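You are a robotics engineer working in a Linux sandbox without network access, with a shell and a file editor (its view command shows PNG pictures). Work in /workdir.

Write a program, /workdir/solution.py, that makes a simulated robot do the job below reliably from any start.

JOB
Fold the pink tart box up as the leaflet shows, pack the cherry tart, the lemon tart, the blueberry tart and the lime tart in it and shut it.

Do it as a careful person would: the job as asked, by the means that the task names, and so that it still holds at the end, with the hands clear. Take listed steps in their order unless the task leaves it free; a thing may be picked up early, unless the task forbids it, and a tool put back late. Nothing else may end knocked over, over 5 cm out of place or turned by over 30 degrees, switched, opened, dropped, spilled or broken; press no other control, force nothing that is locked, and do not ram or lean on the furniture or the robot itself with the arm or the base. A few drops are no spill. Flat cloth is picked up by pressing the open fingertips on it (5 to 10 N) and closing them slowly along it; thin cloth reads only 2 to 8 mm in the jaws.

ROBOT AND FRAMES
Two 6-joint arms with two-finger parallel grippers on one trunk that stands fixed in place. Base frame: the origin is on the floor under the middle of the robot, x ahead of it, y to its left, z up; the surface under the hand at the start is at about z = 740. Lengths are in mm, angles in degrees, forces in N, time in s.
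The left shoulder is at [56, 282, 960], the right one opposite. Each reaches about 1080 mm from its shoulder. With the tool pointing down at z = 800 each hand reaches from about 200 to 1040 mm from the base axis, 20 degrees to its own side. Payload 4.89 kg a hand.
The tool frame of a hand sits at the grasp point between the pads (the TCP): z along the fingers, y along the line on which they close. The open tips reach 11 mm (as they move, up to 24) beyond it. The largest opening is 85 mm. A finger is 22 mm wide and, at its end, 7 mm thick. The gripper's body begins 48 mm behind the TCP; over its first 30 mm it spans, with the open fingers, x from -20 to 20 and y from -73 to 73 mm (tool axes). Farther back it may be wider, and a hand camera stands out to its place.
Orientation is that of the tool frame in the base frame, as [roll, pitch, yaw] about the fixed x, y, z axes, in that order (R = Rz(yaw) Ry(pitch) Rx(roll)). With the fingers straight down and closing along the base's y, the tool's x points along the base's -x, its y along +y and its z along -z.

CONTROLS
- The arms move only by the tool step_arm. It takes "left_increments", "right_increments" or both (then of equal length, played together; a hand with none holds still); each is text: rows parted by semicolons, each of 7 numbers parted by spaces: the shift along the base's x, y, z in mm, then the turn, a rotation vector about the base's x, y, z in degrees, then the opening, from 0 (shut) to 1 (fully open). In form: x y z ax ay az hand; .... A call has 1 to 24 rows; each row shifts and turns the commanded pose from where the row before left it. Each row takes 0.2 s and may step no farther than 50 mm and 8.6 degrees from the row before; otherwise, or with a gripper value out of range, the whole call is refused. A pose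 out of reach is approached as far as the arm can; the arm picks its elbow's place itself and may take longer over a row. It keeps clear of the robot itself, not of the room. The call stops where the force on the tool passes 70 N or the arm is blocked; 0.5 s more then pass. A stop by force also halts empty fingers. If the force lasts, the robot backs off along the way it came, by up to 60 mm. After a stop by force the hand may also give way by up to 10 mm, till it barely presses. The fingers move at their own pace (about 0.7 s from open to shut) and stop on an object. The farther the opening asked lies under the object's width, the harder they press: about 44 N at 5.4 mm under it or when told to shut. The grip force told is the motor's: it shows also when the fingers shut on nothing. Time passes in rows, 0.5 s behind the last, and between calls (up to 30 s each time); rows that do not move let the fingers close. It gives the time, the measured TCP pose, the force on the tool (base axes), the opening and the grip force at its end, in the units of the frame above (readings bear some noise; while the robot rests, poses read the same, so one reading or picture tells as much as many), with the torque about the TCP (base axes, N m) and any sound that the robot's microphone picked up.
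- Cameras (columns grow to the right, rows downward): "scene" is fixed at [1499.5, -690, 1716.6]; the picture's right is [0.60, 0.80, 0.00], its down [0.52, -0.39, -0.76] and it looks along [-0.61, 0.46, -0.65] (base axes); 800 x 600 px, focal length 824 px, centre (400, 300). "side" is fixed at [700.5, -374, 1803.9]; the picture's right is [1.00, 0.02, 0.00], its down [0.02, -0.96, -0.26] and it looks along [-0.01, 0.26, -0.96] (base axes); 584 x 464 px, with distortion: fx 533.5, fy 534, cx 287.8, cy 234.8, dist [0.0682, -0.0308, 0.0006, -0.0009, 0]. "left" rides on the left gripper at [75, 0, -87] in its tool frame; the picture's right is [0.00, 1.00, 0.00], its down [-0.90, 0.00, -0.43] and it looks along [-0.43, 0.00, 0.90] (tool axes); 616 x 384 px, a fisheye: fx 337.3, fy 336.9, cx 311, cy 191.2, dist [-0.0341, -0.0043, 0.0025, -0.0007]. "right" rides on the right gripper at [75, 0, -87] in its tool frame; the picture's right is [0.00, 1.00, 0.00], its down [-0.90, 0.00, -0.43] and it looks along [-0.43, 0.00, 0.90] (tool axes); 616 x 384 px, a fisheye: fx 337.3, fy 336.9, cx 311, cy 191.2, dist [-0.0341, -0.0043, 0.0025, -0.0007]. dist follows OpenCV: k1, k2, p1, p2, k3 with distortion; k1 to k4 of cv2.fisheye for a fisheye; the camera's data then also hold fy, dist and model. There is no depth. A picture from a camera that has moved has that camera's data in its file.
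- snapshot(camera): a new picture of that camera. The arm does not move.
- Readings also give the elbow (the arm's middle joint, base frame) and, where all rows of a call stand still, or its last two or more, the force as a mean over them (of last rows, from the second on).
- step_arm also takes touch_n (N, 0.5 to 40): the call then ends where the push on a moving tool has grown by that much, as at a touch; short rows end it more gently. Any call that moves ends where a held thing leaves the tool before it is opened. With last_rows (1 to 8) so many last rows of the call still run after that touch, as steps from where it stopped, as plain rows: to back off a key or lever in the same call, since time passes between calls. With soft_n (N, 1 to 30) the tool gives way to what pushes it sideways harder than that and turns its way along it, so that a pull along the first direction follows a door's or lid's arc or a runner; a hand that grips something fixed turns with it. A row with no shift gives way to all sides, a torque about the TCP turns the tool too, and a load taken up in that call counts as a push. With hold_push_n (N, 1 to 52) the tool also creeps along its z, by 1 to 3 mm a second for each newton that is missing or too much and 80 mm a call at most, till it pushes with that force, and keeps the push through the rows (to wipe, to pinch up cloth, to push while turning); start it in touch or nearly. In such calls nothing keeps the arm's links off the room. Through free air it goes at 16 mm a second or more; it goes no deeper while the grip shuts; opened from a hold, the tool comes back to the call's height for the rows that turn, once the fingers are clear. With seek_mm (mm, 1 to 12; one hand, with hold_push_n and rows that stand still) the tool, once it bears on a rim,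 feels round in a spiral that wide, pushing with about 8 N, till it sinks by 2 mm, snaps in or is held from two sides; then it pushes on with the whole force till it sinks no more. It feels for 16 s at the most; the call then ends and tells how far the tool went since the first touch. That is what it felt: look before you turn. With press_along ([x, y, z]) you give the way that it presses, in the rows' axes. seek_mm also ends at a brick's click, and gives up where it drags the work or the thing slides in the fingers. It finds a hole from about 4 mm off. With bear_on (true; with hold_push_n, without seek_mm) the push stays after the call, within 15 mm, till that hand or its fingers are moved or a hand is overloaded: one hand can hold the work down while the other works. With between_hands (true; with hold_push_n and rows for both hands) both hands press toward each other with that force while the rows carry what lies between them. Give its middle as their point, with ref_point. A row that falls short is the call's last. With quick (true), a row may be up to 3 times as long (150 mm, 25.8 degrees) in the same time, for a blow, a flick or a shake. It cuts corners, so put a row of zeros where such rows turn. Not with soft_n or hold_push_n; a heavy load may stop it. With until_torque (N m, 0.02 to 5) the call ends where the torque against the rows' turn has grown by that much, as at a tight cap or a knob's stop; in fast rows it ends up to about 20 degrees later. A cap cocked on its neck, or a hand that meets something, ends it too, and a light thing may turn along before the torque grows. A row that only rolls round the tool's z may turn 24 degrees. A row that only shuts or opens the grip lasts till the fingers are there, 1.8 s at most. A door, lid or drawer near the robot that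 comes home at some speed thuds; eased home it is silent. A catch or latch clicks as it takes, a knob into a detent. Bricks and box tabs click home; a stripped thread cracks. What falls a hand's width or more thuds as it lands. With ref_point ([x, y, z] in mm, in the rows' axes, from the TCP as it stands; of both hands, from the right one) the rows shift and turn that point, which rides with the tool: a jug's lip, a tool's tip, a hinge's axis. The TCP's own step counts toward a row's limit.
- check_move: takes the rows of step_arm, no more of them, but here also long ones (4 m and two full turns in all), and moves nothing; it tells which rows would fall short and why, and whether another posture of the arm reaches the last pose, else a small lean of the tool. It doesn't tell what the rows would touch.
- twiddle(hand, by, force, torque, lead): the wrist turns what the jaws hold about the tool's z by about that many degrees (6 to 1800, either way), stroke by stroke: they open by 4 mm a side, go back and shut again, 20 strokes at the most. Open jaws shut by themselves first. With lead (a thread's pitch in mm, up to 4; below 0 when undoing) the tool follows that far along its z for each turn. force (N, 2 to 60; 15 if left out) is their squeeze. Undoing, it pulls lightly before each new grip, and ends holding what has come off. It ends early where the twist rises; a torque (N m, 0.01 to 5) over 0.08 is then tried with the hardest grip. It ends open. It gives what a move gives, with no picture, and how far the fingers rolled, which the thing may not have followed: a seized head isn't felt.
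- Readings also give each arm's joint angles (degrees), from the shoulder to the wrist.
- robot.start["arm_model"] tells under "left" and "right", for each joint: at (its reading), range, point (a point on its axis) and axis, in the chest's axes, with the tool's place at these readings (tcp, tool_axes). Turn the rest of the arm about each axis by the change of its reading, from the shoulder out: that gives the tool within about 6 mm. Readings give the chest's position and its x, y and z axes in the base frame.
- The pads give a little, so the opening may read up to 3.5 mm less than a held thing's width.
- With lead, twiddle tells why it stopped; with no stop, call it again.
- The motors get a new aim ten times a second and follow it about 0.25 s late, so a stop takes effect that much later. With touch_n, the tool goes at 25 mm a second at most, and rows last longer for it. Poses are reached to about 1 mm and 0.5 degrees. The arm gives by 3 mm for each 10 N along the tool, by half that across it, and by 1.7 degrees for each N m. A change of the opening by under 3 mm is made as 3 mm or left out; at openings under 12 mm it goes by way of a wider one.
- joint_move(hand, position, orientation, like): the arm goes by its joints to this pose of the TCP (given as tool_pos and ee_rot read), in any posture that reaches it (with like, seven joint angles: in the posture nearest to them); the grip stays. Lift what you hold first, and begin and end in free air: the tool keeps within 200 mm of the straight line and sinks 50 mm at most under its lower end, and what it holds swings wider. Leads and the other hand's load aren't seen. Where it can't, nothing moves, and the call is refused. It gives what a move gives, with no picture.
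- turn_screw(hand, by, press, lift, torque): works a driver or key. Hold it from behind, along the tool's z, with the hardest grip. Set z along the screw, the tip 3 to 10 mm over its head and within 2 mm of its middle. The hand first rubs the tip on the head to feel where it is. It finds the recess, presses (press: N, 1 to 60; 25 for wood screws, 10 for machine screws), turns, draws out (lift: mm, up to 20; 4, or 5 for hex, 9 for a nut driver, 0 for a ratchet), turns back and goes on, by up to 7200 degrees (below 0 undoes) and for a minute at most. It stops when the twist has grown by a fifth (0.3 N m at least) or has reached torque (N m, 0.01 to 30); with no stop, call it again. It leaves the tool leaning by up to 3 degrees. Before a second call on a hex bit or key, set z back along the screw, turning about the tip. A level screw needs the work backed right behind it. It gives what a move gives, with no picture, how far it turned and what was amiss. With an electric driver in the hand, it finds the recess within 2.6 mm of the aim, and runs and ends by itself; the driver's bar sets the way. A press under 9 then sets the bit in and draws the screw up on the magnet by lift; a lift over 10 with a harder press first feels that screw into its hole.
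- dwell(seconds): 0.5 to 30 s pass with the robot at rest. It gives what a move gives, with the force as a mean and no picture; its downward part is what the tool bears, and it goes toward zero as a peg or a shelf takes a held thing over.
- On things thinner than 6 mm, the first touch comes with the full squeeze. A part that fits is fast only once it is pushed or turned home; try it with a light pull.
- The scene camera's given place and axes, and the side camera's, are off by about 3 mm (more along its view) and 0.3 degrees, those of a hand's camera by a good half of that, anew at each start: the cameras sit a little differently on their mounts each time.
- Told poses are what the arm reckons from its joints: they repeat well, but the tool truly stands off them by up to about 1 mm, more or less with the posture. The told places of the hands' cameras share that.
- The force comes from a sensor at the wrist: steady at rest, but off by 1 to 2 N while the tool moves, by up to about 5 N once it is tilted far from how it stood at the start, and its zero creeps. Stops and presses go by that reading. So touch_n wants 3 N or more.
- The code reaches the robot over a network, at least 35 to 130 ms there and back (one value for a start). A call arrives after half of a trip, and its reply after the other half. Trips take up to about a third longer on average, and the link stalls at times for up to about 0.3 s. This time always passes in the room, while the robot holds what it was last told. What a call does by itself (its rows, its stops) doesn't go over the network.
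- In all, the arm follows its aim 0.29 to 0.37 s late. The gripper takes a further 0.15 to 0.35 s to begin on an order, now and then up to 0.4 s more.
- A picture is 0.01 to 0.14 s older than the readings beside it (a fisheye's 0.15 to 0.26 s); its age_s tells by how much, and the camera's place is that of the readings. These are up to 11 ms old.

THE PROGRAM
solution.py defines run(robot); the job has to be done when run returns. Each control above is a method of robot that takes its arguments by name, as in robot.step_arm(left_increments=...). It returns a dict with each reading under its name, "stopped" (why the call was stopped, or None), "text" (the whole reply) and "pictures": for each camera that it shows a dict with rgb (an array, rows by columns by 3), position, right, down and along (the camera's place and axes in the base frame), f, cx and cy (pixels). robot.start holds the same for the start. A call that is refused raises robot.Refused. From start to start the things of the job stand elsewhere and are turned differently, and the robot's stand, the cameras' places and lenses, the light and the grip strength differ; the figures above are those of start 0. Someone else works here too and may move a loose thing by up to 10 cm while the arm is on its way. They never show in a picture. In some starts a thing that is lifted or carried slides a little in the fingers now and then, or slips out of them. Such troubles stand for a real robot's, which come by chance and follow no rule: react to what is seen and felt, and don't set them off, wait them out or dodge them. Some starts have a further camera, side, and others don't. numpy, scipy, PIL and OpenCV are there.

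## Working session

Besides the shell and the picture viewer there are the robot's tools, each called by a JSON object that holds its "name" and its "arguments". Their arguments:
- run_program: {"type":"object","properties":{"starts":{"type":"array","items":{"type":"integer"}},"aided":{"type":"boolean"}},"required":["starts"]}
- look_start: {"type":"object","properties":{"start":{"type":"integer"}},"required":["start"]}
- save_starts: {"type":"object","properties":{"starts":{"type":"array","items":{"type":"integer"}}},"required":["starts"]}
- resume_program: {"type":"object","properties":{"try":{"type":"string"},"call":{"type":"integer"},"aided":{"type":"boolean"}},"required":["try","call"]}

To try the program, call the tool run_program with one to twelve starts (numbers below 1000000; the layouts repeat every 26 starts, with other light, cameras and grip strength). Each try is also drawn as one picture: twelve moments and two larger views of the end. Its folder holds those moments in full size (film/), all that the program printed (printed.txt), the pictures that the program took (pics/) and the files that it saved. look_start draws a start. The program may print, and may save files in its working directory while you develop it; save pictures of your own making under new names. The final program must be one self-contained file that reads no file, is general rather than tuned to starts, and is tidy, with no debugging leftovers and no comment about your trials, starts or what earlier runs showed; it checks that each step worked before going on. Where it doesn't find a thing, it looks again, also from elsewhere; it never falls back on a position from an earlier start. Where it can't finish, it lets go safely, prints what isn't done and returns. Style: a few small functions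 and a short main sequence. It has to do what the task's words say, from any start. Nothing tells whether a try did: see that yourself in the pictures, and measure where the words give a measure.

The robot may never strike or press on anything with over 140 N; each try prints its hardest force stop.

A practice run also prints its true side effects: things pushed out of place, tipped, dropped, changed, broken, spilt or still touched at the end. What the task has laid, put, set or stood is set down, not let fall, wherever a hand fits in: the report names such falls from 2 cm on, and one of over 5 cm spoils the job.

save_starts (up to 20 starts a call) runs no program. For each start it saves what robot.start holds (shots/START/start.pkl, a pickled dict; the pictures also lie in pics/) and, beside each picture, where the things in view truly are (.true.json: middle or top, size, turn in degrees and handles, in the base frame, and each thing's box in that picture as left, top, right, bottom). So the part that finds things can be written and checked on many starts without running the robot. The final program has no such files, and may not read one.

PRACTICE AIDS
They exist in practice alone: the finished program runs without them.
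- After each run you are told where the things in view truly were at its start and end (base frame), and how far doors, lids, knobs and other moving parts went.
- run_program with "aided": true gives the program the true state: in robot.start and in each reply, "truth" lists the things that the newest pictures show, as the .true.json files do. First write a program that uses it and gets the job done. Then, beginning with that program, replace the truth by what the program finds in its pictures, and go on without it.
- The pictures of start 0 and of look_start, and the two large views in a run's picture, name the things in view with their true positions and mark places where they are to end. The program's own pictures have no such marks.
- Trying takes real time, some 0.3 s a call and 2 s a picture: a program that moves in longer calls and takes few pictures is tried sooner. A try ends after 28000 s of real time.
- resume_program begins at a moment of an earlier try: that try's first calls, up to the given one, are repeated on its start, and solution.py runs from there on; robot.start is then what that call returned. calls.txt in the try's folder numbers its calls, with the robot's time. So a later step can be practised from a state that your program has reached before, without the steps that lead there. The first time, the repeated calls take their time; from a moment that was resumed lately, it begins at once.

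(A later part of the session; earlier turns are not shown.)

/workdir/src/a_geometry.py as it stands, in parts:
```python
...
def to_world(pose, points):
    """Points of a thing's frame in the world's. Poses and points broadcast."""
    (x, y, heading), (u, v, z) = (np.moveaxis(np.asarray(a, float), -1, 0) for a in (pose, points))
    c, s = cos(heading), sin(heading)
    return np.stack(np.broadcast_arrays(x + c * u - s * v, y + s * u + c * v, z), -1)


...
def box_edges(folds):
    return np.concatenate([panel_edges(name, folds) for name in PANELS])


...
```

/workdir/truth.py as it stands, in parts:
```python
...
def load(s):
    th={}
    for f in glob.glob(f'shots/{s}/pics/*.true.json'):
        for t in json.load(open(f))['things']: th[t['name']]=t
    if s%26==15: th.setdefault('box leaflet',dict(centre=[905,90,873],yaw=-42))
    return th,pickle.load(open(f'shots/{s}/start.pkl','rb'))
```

```bash
cd /workdir && ls && cat src/a_geometry.py src/b_vision.py
```

```text
L
cam.py
devlib.py
exp.py
exp_nudge.py
exp_shut.py
kin.py
layouts.pkl
leaf.npy
pics
runs
shots
solution.py
src
start0
steps.py
summ.py
t.py
truth.py
tv.py
v.png
"""Fold the pink tart box, pack the four tarts in it and shut it.

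A thing's pose is (x, y, heading). Its own frame has u along the heading, v to the left and z up
from the table. The box's frame lies in the middle of its floor, with u toward the lid.
"""
import itertools

import cv2
import numpy as np
from scipy.spatial.transform import Rotation

TABLE_Z = 740.0
LEFT, RIGHT = 1, -1
HAND = {LEFT: "left", RIGHT: "right"}
WORLD = np.zeros(3)


class Failed(Exception):
    """A step could not be done."""


# ---------------------------------------------------------------- geometry

def vec(*values):
    return np.array(values, float)


def sin(degrees):
    return np.sin(np.radians(degrees))


def cos(degrees):
    return np.cos(np.radians(degrees))


def norm(vectors):
    return np.linalg.norm(vectors, axis=-1)


def wrap(degrees):
    return (degrees + 180) % 360 - 180


def grid(*axes):
    return np.array(list(itertools.product(*axes)), float)


def to_world(pose, points):
    """Points of a thing's frame in the world's. Poses and points broadcast."""
    (x, y, heading), (u, v, z) = (np.moveaxis(np.asarray(a, float), -1, 0) for a in (pose, points))
    c, s = cos(heading), sin(heading)
    return np.stack(np.broadcast_arrays(x + c * u - s * v, y + s * u + c * v, z), -1)


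def to_local(pose, points):
    return to_world(pose * vec(0, 0, -1), points - pose * vec(1, 1, 0))


def outline(corners, z=0.0, spacing=14):
    """Points along a convex polygon's edges, and the same points moved 1 mm outward."""
    corners, rows = np.array(corners, float), []
    for a, b in zip(corners, np.roll(corners, -1, 0)):
        count = max(1, round(norm(b - a) / spacing))
        out = vec(b[1] - a[1], a[0] - b[0]) / norm(b - a)
        out *= np.sign(out @ (a - corners.mean(0)))
        rows += [[[*p, z], [*p + out, z]] for p in a + np.outer(np.arange(count) + 0.5, b - a) / count]
    return np.array(rows)


def ring(radius, centre=(0, 0), count=12):
    angles = np.arange(count) * 360 / count
    return np.c_[cos(angles), sin(angles)] * radius + centre


# ---------------------------------------------------------------- the things

CARD, WALL, LID = 3.0, 50.8, 162.5
SIDE_V, EAR_U, FRONT_U, BACK_U, WING_V = 81.3, 83.3, -86.8, 87.0, 76.7
FLAP_U = BACK_U + WALL + LID


def strip(u0, half0, u1, half1):
    return [(u0, -half0), (u1, -half1), (u1, half1), (u0, half0)]


# name: (parent, a point of the crease, the way from the crease to the free edge, corners)
PANELS = {
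    "front": (None, (FRONT_U, 0), (-1, 0), strip(FRONT_U, 83, -140, 83)),
    "inner wall": ("front", (-140, 0), (-1, 0), strip(-140, 78, -194, 78)),
    "back": (None, (BACK_U, 0), (1, 0), strip(BACK_U, 83, BACK_U + WALL, 83)),
    "lid": ("back", (BACK_U + WALL, 0), (1, 0), strip(BACK_U + WALL, 78, FLAP_U, 78)),
    "flap": ("lid", (FLAP_U, 0), (1, 0), strip(FLAP_U, 72, 345, 61)),
}
for _side, _name in HAND.items():
    PANELS[f"{_name} side"] = (None, (0, _side * SIDE_V), (0, _side), vec(1, _side) * [
        (-EAR_U, SIDE_V), (EAR_U, SIDE_V), (EAR_U, 133), (-EAR_U, 133)])
    PANELS[f"{_name} wing"] = ("lid", (225, _side * WING_V), (0, _side), vec(1, _side) * [
        (144, 78), (155, 98), (190, 121), (279, 121), (295, 78)])
    for _end, _where in ((-1, "front"), (1, "back")):
        PANELS[f"{_name} {_where} ear"] = (f"{_name} side", (_end * EAR_U, 0), (_end, 0), vec(_end, _side) * [
            (EAR_U, 85), (142, 85), (142, 122), (122, 132), (EAR_U, 132)])


def panel_edges(name, folds):
    """A panel's outline in the box's frame, with the creases bent by the angles in folds."""
    edges = outline(PANELS[name][3], CARD).reshape(-1, 3)
    while name:
        parent, (u, v), (du, dv), _ = PANELS[name]
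        crease = vec(u, v, CARD / 2)
        edges = crease + Rotation.from_rotvec(vec(dv, -du, 0) * folds.get(name, 0), degrees=True).apply(edges - crease)
        name = parent
    return edges.reshape(-1, 2, 3)


def box_edges(folds):
    return np.concatenate([panel_edges(name, folds) for name in PANELS])


# The leaflet's frame lies in the middle of its foot. The board leans toward +v.
BOARD_HALF, BOARD_LENGTH, BOARD_UP = 210, 305, vec(0, 0.495, 0.869)
DRAWINGS = [ring(29, (u, up), 8) for u in (-150, -50, 50, 151) for up in (140, 225)] + [
    [(69, 12), (133, 12), (133, 82), (69, 82)], [(-146, 45), (-94, 14), (-54, 52), (-105, 87)]]
LEAFLET_EDGES = np.concatenate([outline(d) for d in DRAWINGS])[..., :2] @ [(1, 0, 0), BOARD_UP]

# The table's frame lies in its near right corner.
TABLE_EDGES = np.array([e for e in outline([(0, 0), (900, 0), (900, 500), (0, 500)], spacing=25) if min(e[0, :2]) == 0])

TART_RADIUS = 27.5


# ---------------------------------------------------------------- seeing

class View:
    """A picture, with its colours taken relative to the table's."""

    def __init__(self, picture):
        self.camera = picture
        rgb = cv2.GaussianBlur(picture["rgb"].astype(np.float32), (0, 0), 0.8)
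        r, g, b = cv2.split(rgb)
        magenta = (r + b - 2 * g) / (r + g + b + 30)
        lit = r > 0.7 * np.percentile(r, 97)
        wood = lit & (magenta < np.percentile(magenta[lit], 8) + 0.015)
        self.colour = rgb / np.median(rgb[wood], axis=0)
        bright = np.clip((self.colour[..., 0] - 0.58) * 8, -1, 1)
        visible = np.clip((self.colour[..., 0] - 0.2) * 8, 0, 1)
        pink = np.clip((magenta - np.median(magenta[wood]) - 0.065) * 25, -1, 1)
        self.layers = {"pink": pink * visible, "bright": bright, "colour": self.colour}

    def project(self, points):
        c = self.camera
        rays = (points + vec(0, 0, TABLE_Z) - c["position"]) @ np.transpose([c["right"], c["down"], c["along"]])
        x, y, z = np.moveaxis(rays, -1, 0)
        x, y, k = x / np.maximum(z, 1), y / np.maximum(z, 1), c.get("dist")
        r2 = x * x + y * y + 1e-12
        if c.get("model") == "fisheye":
            angle = np.arctan(np.sqrt(r2))
            scale = angle * np.polyval([*k[::-1], 1], angle ** 2) / np.sqrt(r2)
            x, y = x * scale, y * scale
        elif k is not None:
            scale = np.polyval([k[4], k[1], k[0], 1], np.minimum(r2, 1))
            x, y = x * scale, y * scale
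        return c["f"] * x + c["cx"] - 0.5, c.get("fy", c["f"]) * y + c["cy"] - 0.5

    def sample(self, layer, points):
        """A layer's values at a table (rows by columns) of world points; 0 outside the picture."""
        return cv2.remap(self.layers[layer], *np.float32(self.project(points)), cv2.INTER_LINEAR)


def contrast(views, layer, edges, poses, reach):
    """For each pose, how clearly the layer is set inside the edges and clear outside them."""
    step = (edges[:, 1] - edges[:, 0]) * reach
    inside, outside = (to_world(poses[:, None], edges[:, 0] + k * step) for k in (-1, 1))
    return np.mean([np.minimum(v.sample(layer, inside), -v.sample(layer, outside)).clip(0) for v in views], (0, 2))


def fit(views, layer, edges, poses, step):
    """Narrow a grid of poses, step mm apart, down to the one that fits best; gives it and its score."""
    around = grid(*[(-1, 0, 1)] * 3) * vec(1, 1, 0.25)
    while True:
        scores = contrast(views, layer, edges, poses, max(step, 2.5))
        if step < 0.4:
            return poses[scores.argmax()], scores.max()
        step /= 2
        best = poses[np.argsort(-scores)[:40 if step > 2 else 4]]
        poses = np.unique((best[:, None] + around * step).reshape(-1, 3), axis=0)


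def poses_around(pose, span_u, span_v, span_heading, step):
    offsets = grid(*(np.arange(-(s // k), s // k + 1) * k for s, k in ((span_u, step), (span_v, step), (span_heading, step / 4))))
    return to_world(pose, offsets) + vec(0, 0, pose[2])
```

```bash
cd /workdir && cat devlib.py steps.py
```

```text
import numpy as np, pickle, json
from scipy.spatial.transform import Rotation as Rot
A=lambda *a: np.array(a,float)
sin=lambda a: np.sin(np.radians(a)); cos=lambda a: np.cos(np.radians(a))
def pose(r,h): return np.array(r[h+'_tool_pos'],float), Rot.from_euler('xyz',r[h+'_ee_rot'],degrees=True)
def frame(z,x):
    z=np.array(z,float); z/=np.linalg.norm(z); x=np.array(x,float); x-=z*(x@z); x/=np.linalg.norm(x)
    return Rot.from_matrix(np.c_[x,np.cross(z,x),z])
def tipz(w): return 11+np.sqrt(57.5**2-(w/2-5.7)**2)-44
class Dev:
    def __init__(s,robot):
        s.robot=robot; s.r=robot.start; s.log=open('log.txt','w'); s.pics=[]; s.n=0
        s.cmd={h:[*pose(s.r,h),min(85,s.r[h+'_gripper_width'])] for h in('left','right')}
        s.T={}; s.upd(s.r); s.setbox()
    def P(s,*a): print(*a,file=s.log,flush=True)
    def upd(s,r):
        s.fresh=set()
        for t in r.get('truth',[]):
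            n=t['name'].replace('pink tart box','').strip() or 'box'; s.T[n]=t; s.fresh.add(n)
    def setbox(s):
        b=s.T['box']; s.o=A(b['centre'][0],b['centre'][1],740); s.B=Rot.from_euler('z',b['yaw']+90,degrees=True)
    def W(s,tip,R,w):
        R=s.B*R; return s.o+s.B.apply(tip)-R.apply([0,0,tipz(w)]),R,w
    def tip(s,h):
        p,R=pose(s.r,h); return s.B.inv().apply(p+R.apply([0,0,tipz(s.r[h+'_gripper_width'])])-s.o)
    def rows(s,h,wps,step):
        out=[]
        for p,R,w in wps:
            p0,R0,w0=s.cmd[h]
            d=p-p0; a=(R*R0.inv()).as_rotvec(degrees=True)
            n=int(max(1,np.ceil(np.linalg.norm(d)/step),np.ceil(np.linalg.norm(a)/8)))
            for i in range(n): out.append([*(d/n),*(a/n),(w0+(w-w0)*(i+1)/n)/85])
            s.cmd[h]=[p,R,w]
        return out
    def go(s,tag='',step=35,world=False,left=None,right=None,**k):
        rs={h:s.rows(h,[(np.array(x[0],float),x[1],x[2]) if world else s.W(*x) for x in w],step) for h,w in(('left',left),('right',right)) if w}
        n=max(map(len,rs.values()))
        for h in rs: rs[h]+=[[0]*6+[rs[h][-1][6]]]*(n-len(rs[h]))
        for i in range(0,n,24):
            s.r=s.robot.step_arm(**{h+'_increments':';'.join(' '.join('%.4f'%v for v in r) for r in rs[h][i:i+24]) for h in rs},**k); s.n+=1
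            if 'out of reach' in s.r['text'] or 'blocked' in s.r['text']:
                s.report('REACH '+tag,rs); raise SystemError('reach')
            if s.r['stopped']:
                for h in rs: s.cmd[h][:2]=pose(s.r,h)
                break
        s.upd(s.r); s.report(tag,rs)
        return s.r['stopped']
    def dwell(s,t=0.5,tag='dwell',hs=('left','right')):
        s.r=s.robot.dwell(seconds=t); s.n+=1; s.upd(s.r); s.report(tag,hs)
    def report(s,tag,hs):
        for l in s.r['text'].split('\n'):
            if l.startswith(('stops so','hardest')) and l not in s.seen: s.seen.add(l); s.P(s.n,l)
        if not tag and not s.r['stopped']: return
        ab=lambda n:''.join(x[0] for x in n.split())
        f=lambda v,k=0:' '.join('%.*f'%(k,x) for x in v)
        b=s.T['box']
        s.P(s.n,tag,*[f"{h[0]}[{f(s.tip(h),1)}] w{s.r[h+'_gripper_width']:.0f}/{s.r[h+'_finger_force']:.0f} F[{f(s.B.inv().apply(s.r[h+'_contact_force']))}]" for h in hs],
            '|',f(s.B.inv().apply(A(*b['centre'])-s.o)),'%d %d'%(b['yaw'],b['tilt']),' '.join(f"{ab(n)}={t['now']:.0f}" for n,t in sorted(s.T.items()) if 'now' in t and n in s.fresh and abs(t['now'])>1.5 and (not s.show or ab(n) in s.show)),
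            *[l[:200] for l in s.r['text'].split('\n') if not l.startswith(('t:','left_','right_','chest','left joints','right joints','stops so','hardest')) and ('as was asked' not in l or 'click' in l)],*[(k,s.r[k]) for k in s.r if 'sound' in k or 'hear' in k])
    show=(); seen=set()
    def hold(s,h,u,v,R,w=85,n=45,z=3):
        s.go(**{h:[([u,v,z+85],R,w),([u,v,z+25],R,w),([u,v,z+9],R,w)]})
        b=s.B.inv().apply(A(60,420 if h=='left' else -420,0)-s.cmd[h][0]*[1,1,0]); b*=0.1*n/np.linalg.norm(b); b[1]=0
        s.go('hold',**{h:[(A(u,v,z+9)+b*k,R,w) for k in (0,0,0,.25,.5,.75,1,1,1)]},hold_push_n=n,bear_on=True,press_along=[0,0,-1]); s.setbox()
    def free(s,h,dz=100):
        w=s.cmd[h][2]/85
        s.r=s.robot.step_arm(**{h+'_increments':';'.join(['0 0 %f 0 0 0 %f'%(z,w) for z in [6,6,8]+[(dz-20)/4]*4+[0]*3])}); s.n+=1
        s.cmd[h][:2]=pose(s.r,h); s.upd(s.r)
    def snap(s,c):
        r=s.robot.snapshot(camera=c); s.n+=1; s.pics.append(r['pictures'][c]); s.upd(r); pickle.dump(s.pics,open('pics.pkl','wb'))
def pad(pt,R,w,toward):
    """tip-centre waypoint that puts the inner tip edge of the finger lying toward `toward` at pt"""
    y=R.apply([0,1,0]); y=y*np.sign(y@np.array(toward,float))
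    return (np.array(pt,float)-y*w/2,R,w)
HAND={1:'left',-1:'right'}
def RT(s,out=0,fwd=0):
    """tool leaning outward by `out` and toward +u by `fwd` degrees"""
    return Rot.from_euler('yx',[fwd,-s*out],degrees=True)*frame([0,0,-1],[0,s,0])
def park(d,s,u=0):
    d.go(**{HAND[s]:[([u,s*130,140],RT(s),0)]})
def flap(d,s,hinge,out,L,face,inter,lift,top,R=None,under=True):
    h=HAND[s]; R=R or RT(s); hinge=A(*hinge,0); out=A(*out,0)
    p=lambda r,z:(hinge+out*(r+face)+[0,0,z],R,0)
    d.go(**{h:[p(L+7,85),p(L+7,20),p(L+7,6)]})
    d.go('touch',**{h:[p(L+7,-8)]},step=1.5,touch_n=3); z=d.tip(h)[2]+0.2
    d.go(**{h:[p(L+7,z+0.3),p(L+3,z+0.3)]})
    for k in range(3):
        d.go('in',**{h:[p(L-inter,z)]*4},step=3); N=d.B.inv().apply(d.r[h+'_contact_force'])@out
        e=(d.tip(h)-hinge)@out-face-L+0.5
        hinge=hinge+out*e; d.P('edge off',round(e,1))
        if N>1.2*inter: break
    d.go('lift',**{h:[p((L-inter)*cos(a),z+(L-inter)*sin(a)) for a in [*np.linspace(0,lift,11)[1:],lift,lift]]})
    z=max(z,-0.5)
    d.go('under',**{h:[p(L+9,z+(L-inter)*sin(lift))]+under*[p(L+9,z+8),p(L+9,z+1.5),p(L+5,z+1.5),p(L+2,z+1.5)]},step=8)
    return p,z
def side(d,s,top=137):
    L=51.7;h=HAND[s]
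    p,z=flap(d,s,(0,s*81.3),(0,s),L,11,8,40,top)
    d.go('a90',**{h:[p((L-1)*cos(a)+1.5*sin(a),z+1.5+(L-1)*(sin(a)-sin(14))) for a in np.linspace(14,90,12)]})
    d.go('top',**{h:[p(40*cos(a)+1.5*sin(a),z+1.5+40*sin(a)-1.5*cos(a)) for a in [*np.linspace(95,top,6),top,top]]})
    d.go('rel',**{h:[p(-25,33),p(0,42),p(28,42),p(35,60),p(35,90)]},step=10)
def ear(d,s,e,top=158,th=85,a0=-35):
    h=HAND[s]; R=RT(s,5)
    e2=A(0,s*cos(th),sin(th)); n=A(0,-s*sin(th),cos(th)); U=A(e,0,0)
    def p(a,hh=26,r=38):
        off=1.5+11*abs(cos(a))+7*abs(sin(a))
        return (A(e*83.3,s*81.3,1.5)+hh*e2+r*(cos(a)*U+sin(a)*n)-off*(-sin(a)*U+cos(a)*n),R,0)
    d.go(**{h:[p(a0,90),p(a0,40),p(a0)]})
    d.go('ear90',**{h:[p(a) for a in np.linspace(a0,90,12)]})
    d.go('eartop',**{h:[p(a) for a in np.linspace(100,top,6)]})
    d.go('earrel',**{h:[p(a) for a in np.linspace(top,60,6)]+[p(60,95)]})
    if e<0: d.go('nudge',**{h:[([0,s*125,95],R,0),([0,s*125,38],R,0),([0,s*93,38],R,0),([0,s*93,38],R,0),([0,s*112,38],R,0),([0,s*112,95],R,0)]},step=12)
def ratchet(d,s,edge,out,L,strokes,R):
    h=HAND[s]; out=A(*out,0); hinge=A(*edge,0)-L*out
    p=lambda r,z:(hinge+out*(r+11)+[0,0,z],R,0)
    d.go(**{h:[p(L+7,85),p(L+7,20),p(L+7,6)]})
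    d.go('touch',**{h:[p(L+7,-8)]},step=1.5,touch_n=3); z=d.tip(h)[2]+0.2
    for inter,lift in strokes:
        d.go('lift',**{h:[p(L+7,z+0.3),p(L+3,z+0.3),p(L,z)]+[p(L-inter,z)]*3+[p((L-inter)*cos(a),z+(L-inter)*sin(a)) for a in [*np.linspace(0,lift,2+lift//6)[1:],lift,lift]]},step=8)
        d.go('off',**{h:[p(L*cos(a)+6,z+L*sin(a)) for a in np.linspace(lift,0,4)[:-1]]+[p(L+7,z+3)]},step=8)
    return z
def front(d,s):
    h=HAND[s]; v=s*3
    d.show=('fw','wt','iw','rs','ls','rfe','lfe')
    z=ratchet(d,s,(-193,v),(-1,0),55.5,((5,10),(3.5,78)),frame([0,0,-1],[-1,0,0]))
    D=lambda a:A(-cos(a),0,sin(a))
    c=lambda al,ph,r:A(-86.8,v,z+1.5)+50.7*D(al)+r*D(al+ph)+2*D(al+ph-90)
    def p(pt,l):
        return (pt+5.5*D(-l),RT(s,0,-l),0)
    d.go('under',**{h:[p(A(-200,v,20),0),p(A(-178,v,z+10),30)]},step=12)
    d.go('edge',**{h:[p(c(0,ph,55)-27*D(60),30) for ph in (40,50,60)]},step=6)
    for aa in ((10,20,30),(40,50,60),(70,80,91)):
        d.go('a%d'%aa[-1],**{h:[p(c(a,60,28),30-a/3) for a in aa]},step=8)
    for ph in (75,90,100):
        d.go('roll%d'%ph,**{h:[p(c(91,ph,28),-(ph-60)/4)]*3},step=5)
    d.snap(h)
    q=c(91,100,28)-[3,0,0]
    d.go('open',**{h:[pad(q,RT(s,0,10),w,[1,0,0]) for w in [*range(4,37,4),36,36]]})
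    d.go('lean',**{h:[pad(q,RT(s,0,-l),36,[1,0,0]) for l in (-5,0,5,10,15)]})
    for ph in (105,120,135,150,165,175,180,185):
        l=np.interp(ph,[120,170],[15,0]); t=A(-86.8+6.3,v,z+52.2)+24*D(90+ph)+1.5*D(ph)
        d.go('pinch%d'%ph,**{h:[pad(t,RT(s,0,-l),(t[0]+88.3)/cos(l),[1,0,0])]*3},step=4)
    d.snap(h)
def crease(d,s,hinge,out,L,top,R=None,inter=7):
    h=HAND[s]
    p,z=flap(d,s,hinge,out,L,11,inter,42,top,R=R)
    d.go('a90',**{h:[p((L-1)*cos(a)+1.5*sin(a),z+1.5+(L-1)*(sin(a)-sin(14))) for a in np.linspace(14,90,12)]})
    r=0.76*L
    d.go('top',**{h:[p(r*cos(a)+1.5*sin(a),z+1.5+r*sin(a)-1.5*cos(a)) for a in [*np.linspace(95,top,9),top,top]]})
    d.go('rel',**{h:[p(r*cos(a)+2*sin(a),z+3+r*sin(a)) for a in np.linspace(top,90,5)]+[p(30,r),p(38,60),p(38,90)]},step=10)
def drag(d,h,u,v,R,du,dv,dyaw=0):
    d.hold(h,u,v,R,n=15)
    d.go('drag',**{h:[([u+du,v+dv,12],Rot.from_euler('z',dyaw,degrees=True)*R,85)]*3},step=8,hold_push_n=15,press_along=[0,0,-1]); d.free(h)
def lidpt(be,ga,a,b,v):
    """point a along the lid from its hinge and b off its inner face"""
    t=be+ga
    return A(87+50.8*cos(be)+a*cos(t)-b*sin(t),v,1.5+50.8*sin(be)+a*sin(t)+b*cos(t))
def raise_lid(d):
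    R=lambda t:Rot.from_euler('y',25-t,degrees=True)*frame([0,0,-1],[-1,0,0])
    p=lambda t,b=16,w=0,g=0:(lidpt(t,g,85,b,-76),R(t+g),w)
    d.go('over',right=[p(0,90,30),p(0,16,30)])
    d.go('pinch',right=[p(0)]*6)
    for tt in((5,10,15,20,25,30),(36,42,48,54,60),(66,72,78,84,90,90)):
        d.go('up',right=[p(t) for t in tt])
    d.go('open',right=[p(t) for t in (82,74,66,58,50)]+[p(50,16,30)]*5+[p(50,80,30)])
def shut(d,a=45,lam=21):
    d.show=('l','bw','lf')
    RL=lambda l:Rot.from_euler('yx',[-l,-10*(l>20)],degrees=True)*frame([0,0,-1],[-1,0,0])
    c=lambda t,out=0,up=-26:([87+213.3*cos(t)+12.5+out,0,1.5+213.3*sin(t)+up],RL(0),0)
    k=lambda t:np.clip((t-125)/30,0,1)
    p=lambda t,a=136,up=0:(lidpt(90,t-90,a,-1.5,0)+[8-5*k(t),0,up-2*k(t)],Rot.from_euler('zx',[90*k(t),10*k(t)],degrees=True)*RL(0),0)
    q=lambda u,z,l=8:([u-11*cos(l),0,z],RL(l),0)
    d.go(right=[([150,-90,200],RL(0),0),c(12,35,150),c(12,35),c(12,10)]); d.go('stop',left=[([-30,25,100],RL(0),0),q(-100,100,30),q(-95,35,30),q(-91,35,30)])
    for tt in (range(14,50,5),range(54,90,5)): d.go('sweep',right=[c(t) for t in tt])
    for tt in ((94,100,106,112),(118,124,130),(135,140,145,150,155)):
        d.go('sweep',right=[p(t,np.interp(t,[120,135,155],[136,100,a])) for t in tt])
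    d.go('slide',right=[p(155,a),p(180-lam,a),p(180-lam,a)],step=10)
    d.go('back',left=[q(-125,40,30),q(-125,60)])
    for u in (-105,-95,-85,-75,-69): d.go('tuck',left=[q(u,60)]*3,right=[p(180-lam,a)],step=5)
    for t in (164,168,172,176): d.go('enter',left=[q(-69,60)]*3,right=[p(t,a)]*3)
    d.go('away',left=[q(-110,64),q(-140,100,30)])
    d.go('over',right=[p(176,a,25),p(176,140,25)])
    d.go('home',right=[p(180,140,-10)],touch_n=5,step=3)
    d.free('right'); d.snap('right'); d.snap('scene'); d.dwell(1); d.dwell(30)
```

```bash
cd /workdir && cat kin.py; cat exp_nudge.py; cat truth.py; cat tv.py; cat L; cat exp.py; ls runs | tail -20; ls shots; nproc
```

```text
import numpy as np
from scipy.spatial.transform import Rotation as Rot
Z=np.array([0,0,1.])
def links(s,p,R):
    """capsules (a,b,r) of arm s (+1 left) with the TCP at p,R (matrix); None if out of reach"""
    base=np.array([60,420.*s,960]); z=R[:,2]; w=p-242*z; d=w-base; r=np.hypot(d[0],d[1])
    if r<140: return None
    h=np.arctan2(d[1],d[0])+s*np.arcsin(134/r)
    f=np.array([np.cos(h),np.sin(h),0]); out=s*np.cross(Z,f)
    l=s*np.cross(z,out); l/=np.linalg.norm(l)
    w2=w-100*l; w1=w2+127*out
    a,b=(w1-base)@f,w1[2]-960; D=np.hypot(a,b)
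    if D>816: return None
    q=np.arctan2(b,a)+np.arccos((425**2+D*D-392**2)/(850*D))
    e=base+425*(np.cos(q)*f+np.sin(q)*Z)
    cam=p+R@[75,0,-95]
    return [(base-138*out,e-138*out,55),(e-138*out,e-27*out,55),(e-7*out,w1,38),(w1+20*out,w2,40),(w2-20*l,w,40),(w-20*z,p-95*z,42),(cam,cam,28),(p+R@[0,50,-70],p+R@[0,-50,-70],23)],D
def leafpts(c,yaw):
    R=Rot.from_euler('z',yaw,degrees=True)
    return np.array(c[:2]+[740.]),R
def leafdist(P,c,yaw,run=151):
    o,R=leafpts(c,yaw); q=R.inv().apply(P-o)+[0,96.5,0]
    L=np.hypot(run,265); e=np.array([0,run,265])/L; n=np.array([0,-265,run])/L
    t=q@e
    return np.sqrt(np.maximum(abs(q[:,0])-210,0)**2+(t-np.clip(t,0,L))**2+(q@n)**2)
def clear(caps,c,yaw):
    t=np.linspace(0,1,25)[:,None]
    return [leafdist(a+(b-a)*t,c,yaw).min()-r for a,b,r in caps]
def mutual(a,b):
    t=np.linspace(0,1,15)[:,None]; best=(1e9,)
    for i,(p,q,r) in enumerate(a):
        for j,(p2,q2,r2) in enumerate(b):
            d=np.linalg.norm((p+(q-p)*t)[:,None]-(p2+(q2-p2)*t)[None],axis=2).min()-r-r2
            best=min(best,(round(d),i,j))
    return best
def run(robot):
    d=Dev(robot); d.n=69; s=-1; h='right'; v=-3; z=0
    d.show=('fw','wt','iw','rs','ls','rfe','lfe')
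    d.snap('right')
    d.go('press',right=[([-68,v,62],RT(s,0,-8),0)]*3,step=4)
    d.free('left'); 
    R=RT(1); d.go(left=[([60,125,100],R,0),([60,125,40],R,0)]); d.go('nl',left=[([60,92,40],R,0)]*3,step=6); d.go('',left=[([60,110,42],R,0),([60,110,100],R,0)])
    R=RT(1,25); d.go(left=[([60,-125,90],R,0),([60,-125,40],R,0)]); d.go('nr',left=[([60,-98,40],R,0)]*3,step=6); d.go('',left=[([60,-115,42],R,0),([60,-115,100],R,0)])
    d.hold('left',35,45,RT(1,10),w=30)
    for u,zz,l in ((-66,57,0),(-63,52,0),(-61,47,0),(-60,42,0),(-59,36,3),(-59,31,6),(-61,27,9),(-63,24,12),(-66,22,12),(-69,21,12),(-72,20,12),(-75,20,12),(-78,20,12)):
        if d.go('roll',right=[([u,v,zz],RT(s,0,l),0)]*3,step=4) or d.r['right_contact_force'][2]>40: break
    d.go('rel',right=[([-55,v,25],RT(s,0,5),0),([-55,-40,120],RT(s),0)]); d.snap(h); d.snap('scene'); d.dwell()
import json,glob,pickle
def load(s):
    th={}
    for f in glob.glob(f'shots/{s}/pics/*.true.json'):
        for t in json.load(open(f))['things']: th[t['name']]=t
    if s%26==15: th.setdefault('box leaflet',dict(centre=[905,90,873],yaw=-42))
    return th,pickle.load(open(f'shots/{s}/start.pkl','rb'))
import time,pickle,sys
exec(open('src/a_geometry.py').read()+open('src/b_vision.py').read())
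from truth import load
out={}
for s in range(26):
    th,st=load(s); V=[View(st['pictures'][c]) for c in('scene','left','right')]; t0=time.time()
    tb,ts=fit(V,'bright',TABLE_EDGES,poses_around(vec(300,-200,0),260,400,64,24),24)
    b,bs=fit(V,'pink',box_edges({})[::2],poses_around(to_world(tb,[430,230,tb[2]]),260,230,180,32),32)
    l,ls=fit(V,'pink',LEAFLET_EDGES,poses_around(to_world(tb,[450,400,tb[2]]),320,130,24,16),16)
    B=th['pink tart box']; L=th['box leaflet']; Lp=to_world([*L['centre'][:2],L['yaw']],[0,-96.5,L['yaw']])
    e=b-[*B['centre'][:2],B['yaw']+90]; e[2]=wrap(e[2])
    print(s,tb.round(),'%.2f'%ts,e.round(1),'%.2f'%bs,(l-Lp).round(),'%.2f'%ls,to_local(tb,l).round()[:2],'%.1fs'%(time.time()-t0))
    out[s]=tb,b,l,{n:vec(*th[n+' tart']['centre'][:2],0) for n in('cherry','lemon','blueberry','lime')}
pickle.dump(out,open('layouts.pkl','wb'))
#!/bin/bash
D=$(ls -d /workdir/runs/* | tail -1); echo $D; date; tail -n ${1:-200} $D/log.txt
def run(robot):
    d=Dev(robot); d.show=('x',)
    R0=frame([0,0,-1],[-1,0,0]); Z=lambda a:Rot.from_euler('z',a,degrees=True)
    P={'right':(A(220,0,0),RT(-1)),'left':(A(-110,0,0),RT(1))}; c=A(68,0,0)
    w=lambda h,a,z,t=(0,0):(c+Z(a).apply(P[h][0]-c)+[*t,z],P[h][1],0)
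    for h in P: d.go(**{h:[w(h,0,90),w(h,0,10)]})
    for z in (0,-3):
      d.go('press',step=4,**{h:[w(h,0,z)]*4 for h in P})
      d.go('turn2',**{h:[w(h,a,z) for a in (-2,-4,-6,-8,-10,-12,-14,-16,-18,-20,-20,-20)] for h in P})
      d.go('turn2',**{h:[w(h,a,z) for a in (-6,-13,-20+20,0,0) [::1] if 0]+[w(h,a,z) for a in (-14,-7,0,0,0)] for h in P})
    d.go('shift2',step=20,**{h:[w(h,0,z,(-30,-50))]*3 for h in P})
025_start13
026_start13
027_start13
028_start13
029_start13
030_start13
031_start13
032_start13
033_start13
034_start13
035_start13
036_start13
037_start13
038_start13
039_start13
040_start13
041_start13
042_start13
043_start13
044_start13
0
1
10
11
12
13
14
15
16
17
18
19
2
20
21
22
23
24
25
3
4
5
6
7
8
9
2
```

View /workdir/start0/pics/000_scene.png

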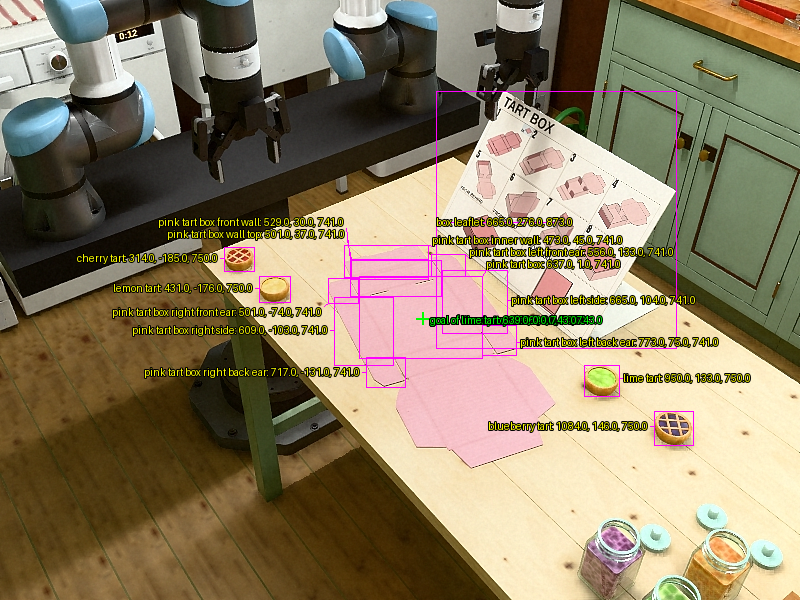

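```bash
cd /workdir && cat > plot.py <<'E'
import pickle
exec(open('src/a_geometry.py').read())
L=pickle.load(open('layouts.pkl','rb'))
S=0.24
def canvas(): return np.full((300,260,3),255,np.uint8)
def px(p): p=np.asarray(p); return np.int32(np.stack([130-p[...,1]*S,300-p[...,0]*S],-1))
COL=dict(cherry=(0,0,220),lemon=(0,200,220),blueberry=(140,0,80),lime=(0,200,0))
def dots(im,P,c):
    for p in px(P): cv2.circle(im,tuple(map(int,p)),1,c,-1)
def draw(s):
    tb,b,l,T=L[s]; im=canvas()
    cv2.fillPoly(im,[px(to_world(tb,[(0,0,0),(1300,0,0),(1300,640,0),(0,640,0)]))],(200,230,240))
    dots(im,to_world(b,box_edges({})[:,0]),(200,120,240))
    cv2.polylines(im,[px(to_world(l,[(-210,0,0),(210,0,0),(210,193,0),(-210,193,0)]))],True,(0,0,0))
    for n,p in T.items(): cv2.circle(im,tuple(map(int,px(p))),int(27.5*S),COL[n],-1)
    for y in(420,-420):
        cv2.circle(im,tuple(map(int,px([60,y]))),8,(0,0,0),-1)
        for r in (920,1060): cv2.circle(im,tuple(map(int,px([60,y]))),int(r*S),(170,170,170),1)
    cv2.putText(im,str(s),(3,15),0,0.5,(0,0,0)); return im
def sheet(ims,n=7):
    ims=ims+[canvas()]*(-len(ims)%n)
    cv2.imwrite('v.png',np.vstack([np.hstack(ims[i:i+n]) for i in range(0,len(ims),n)]))
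if __name__=='__main__': sheet([draw(s) for s in range(26)])
E
python3 plot.py
```

```text
(no output)
```

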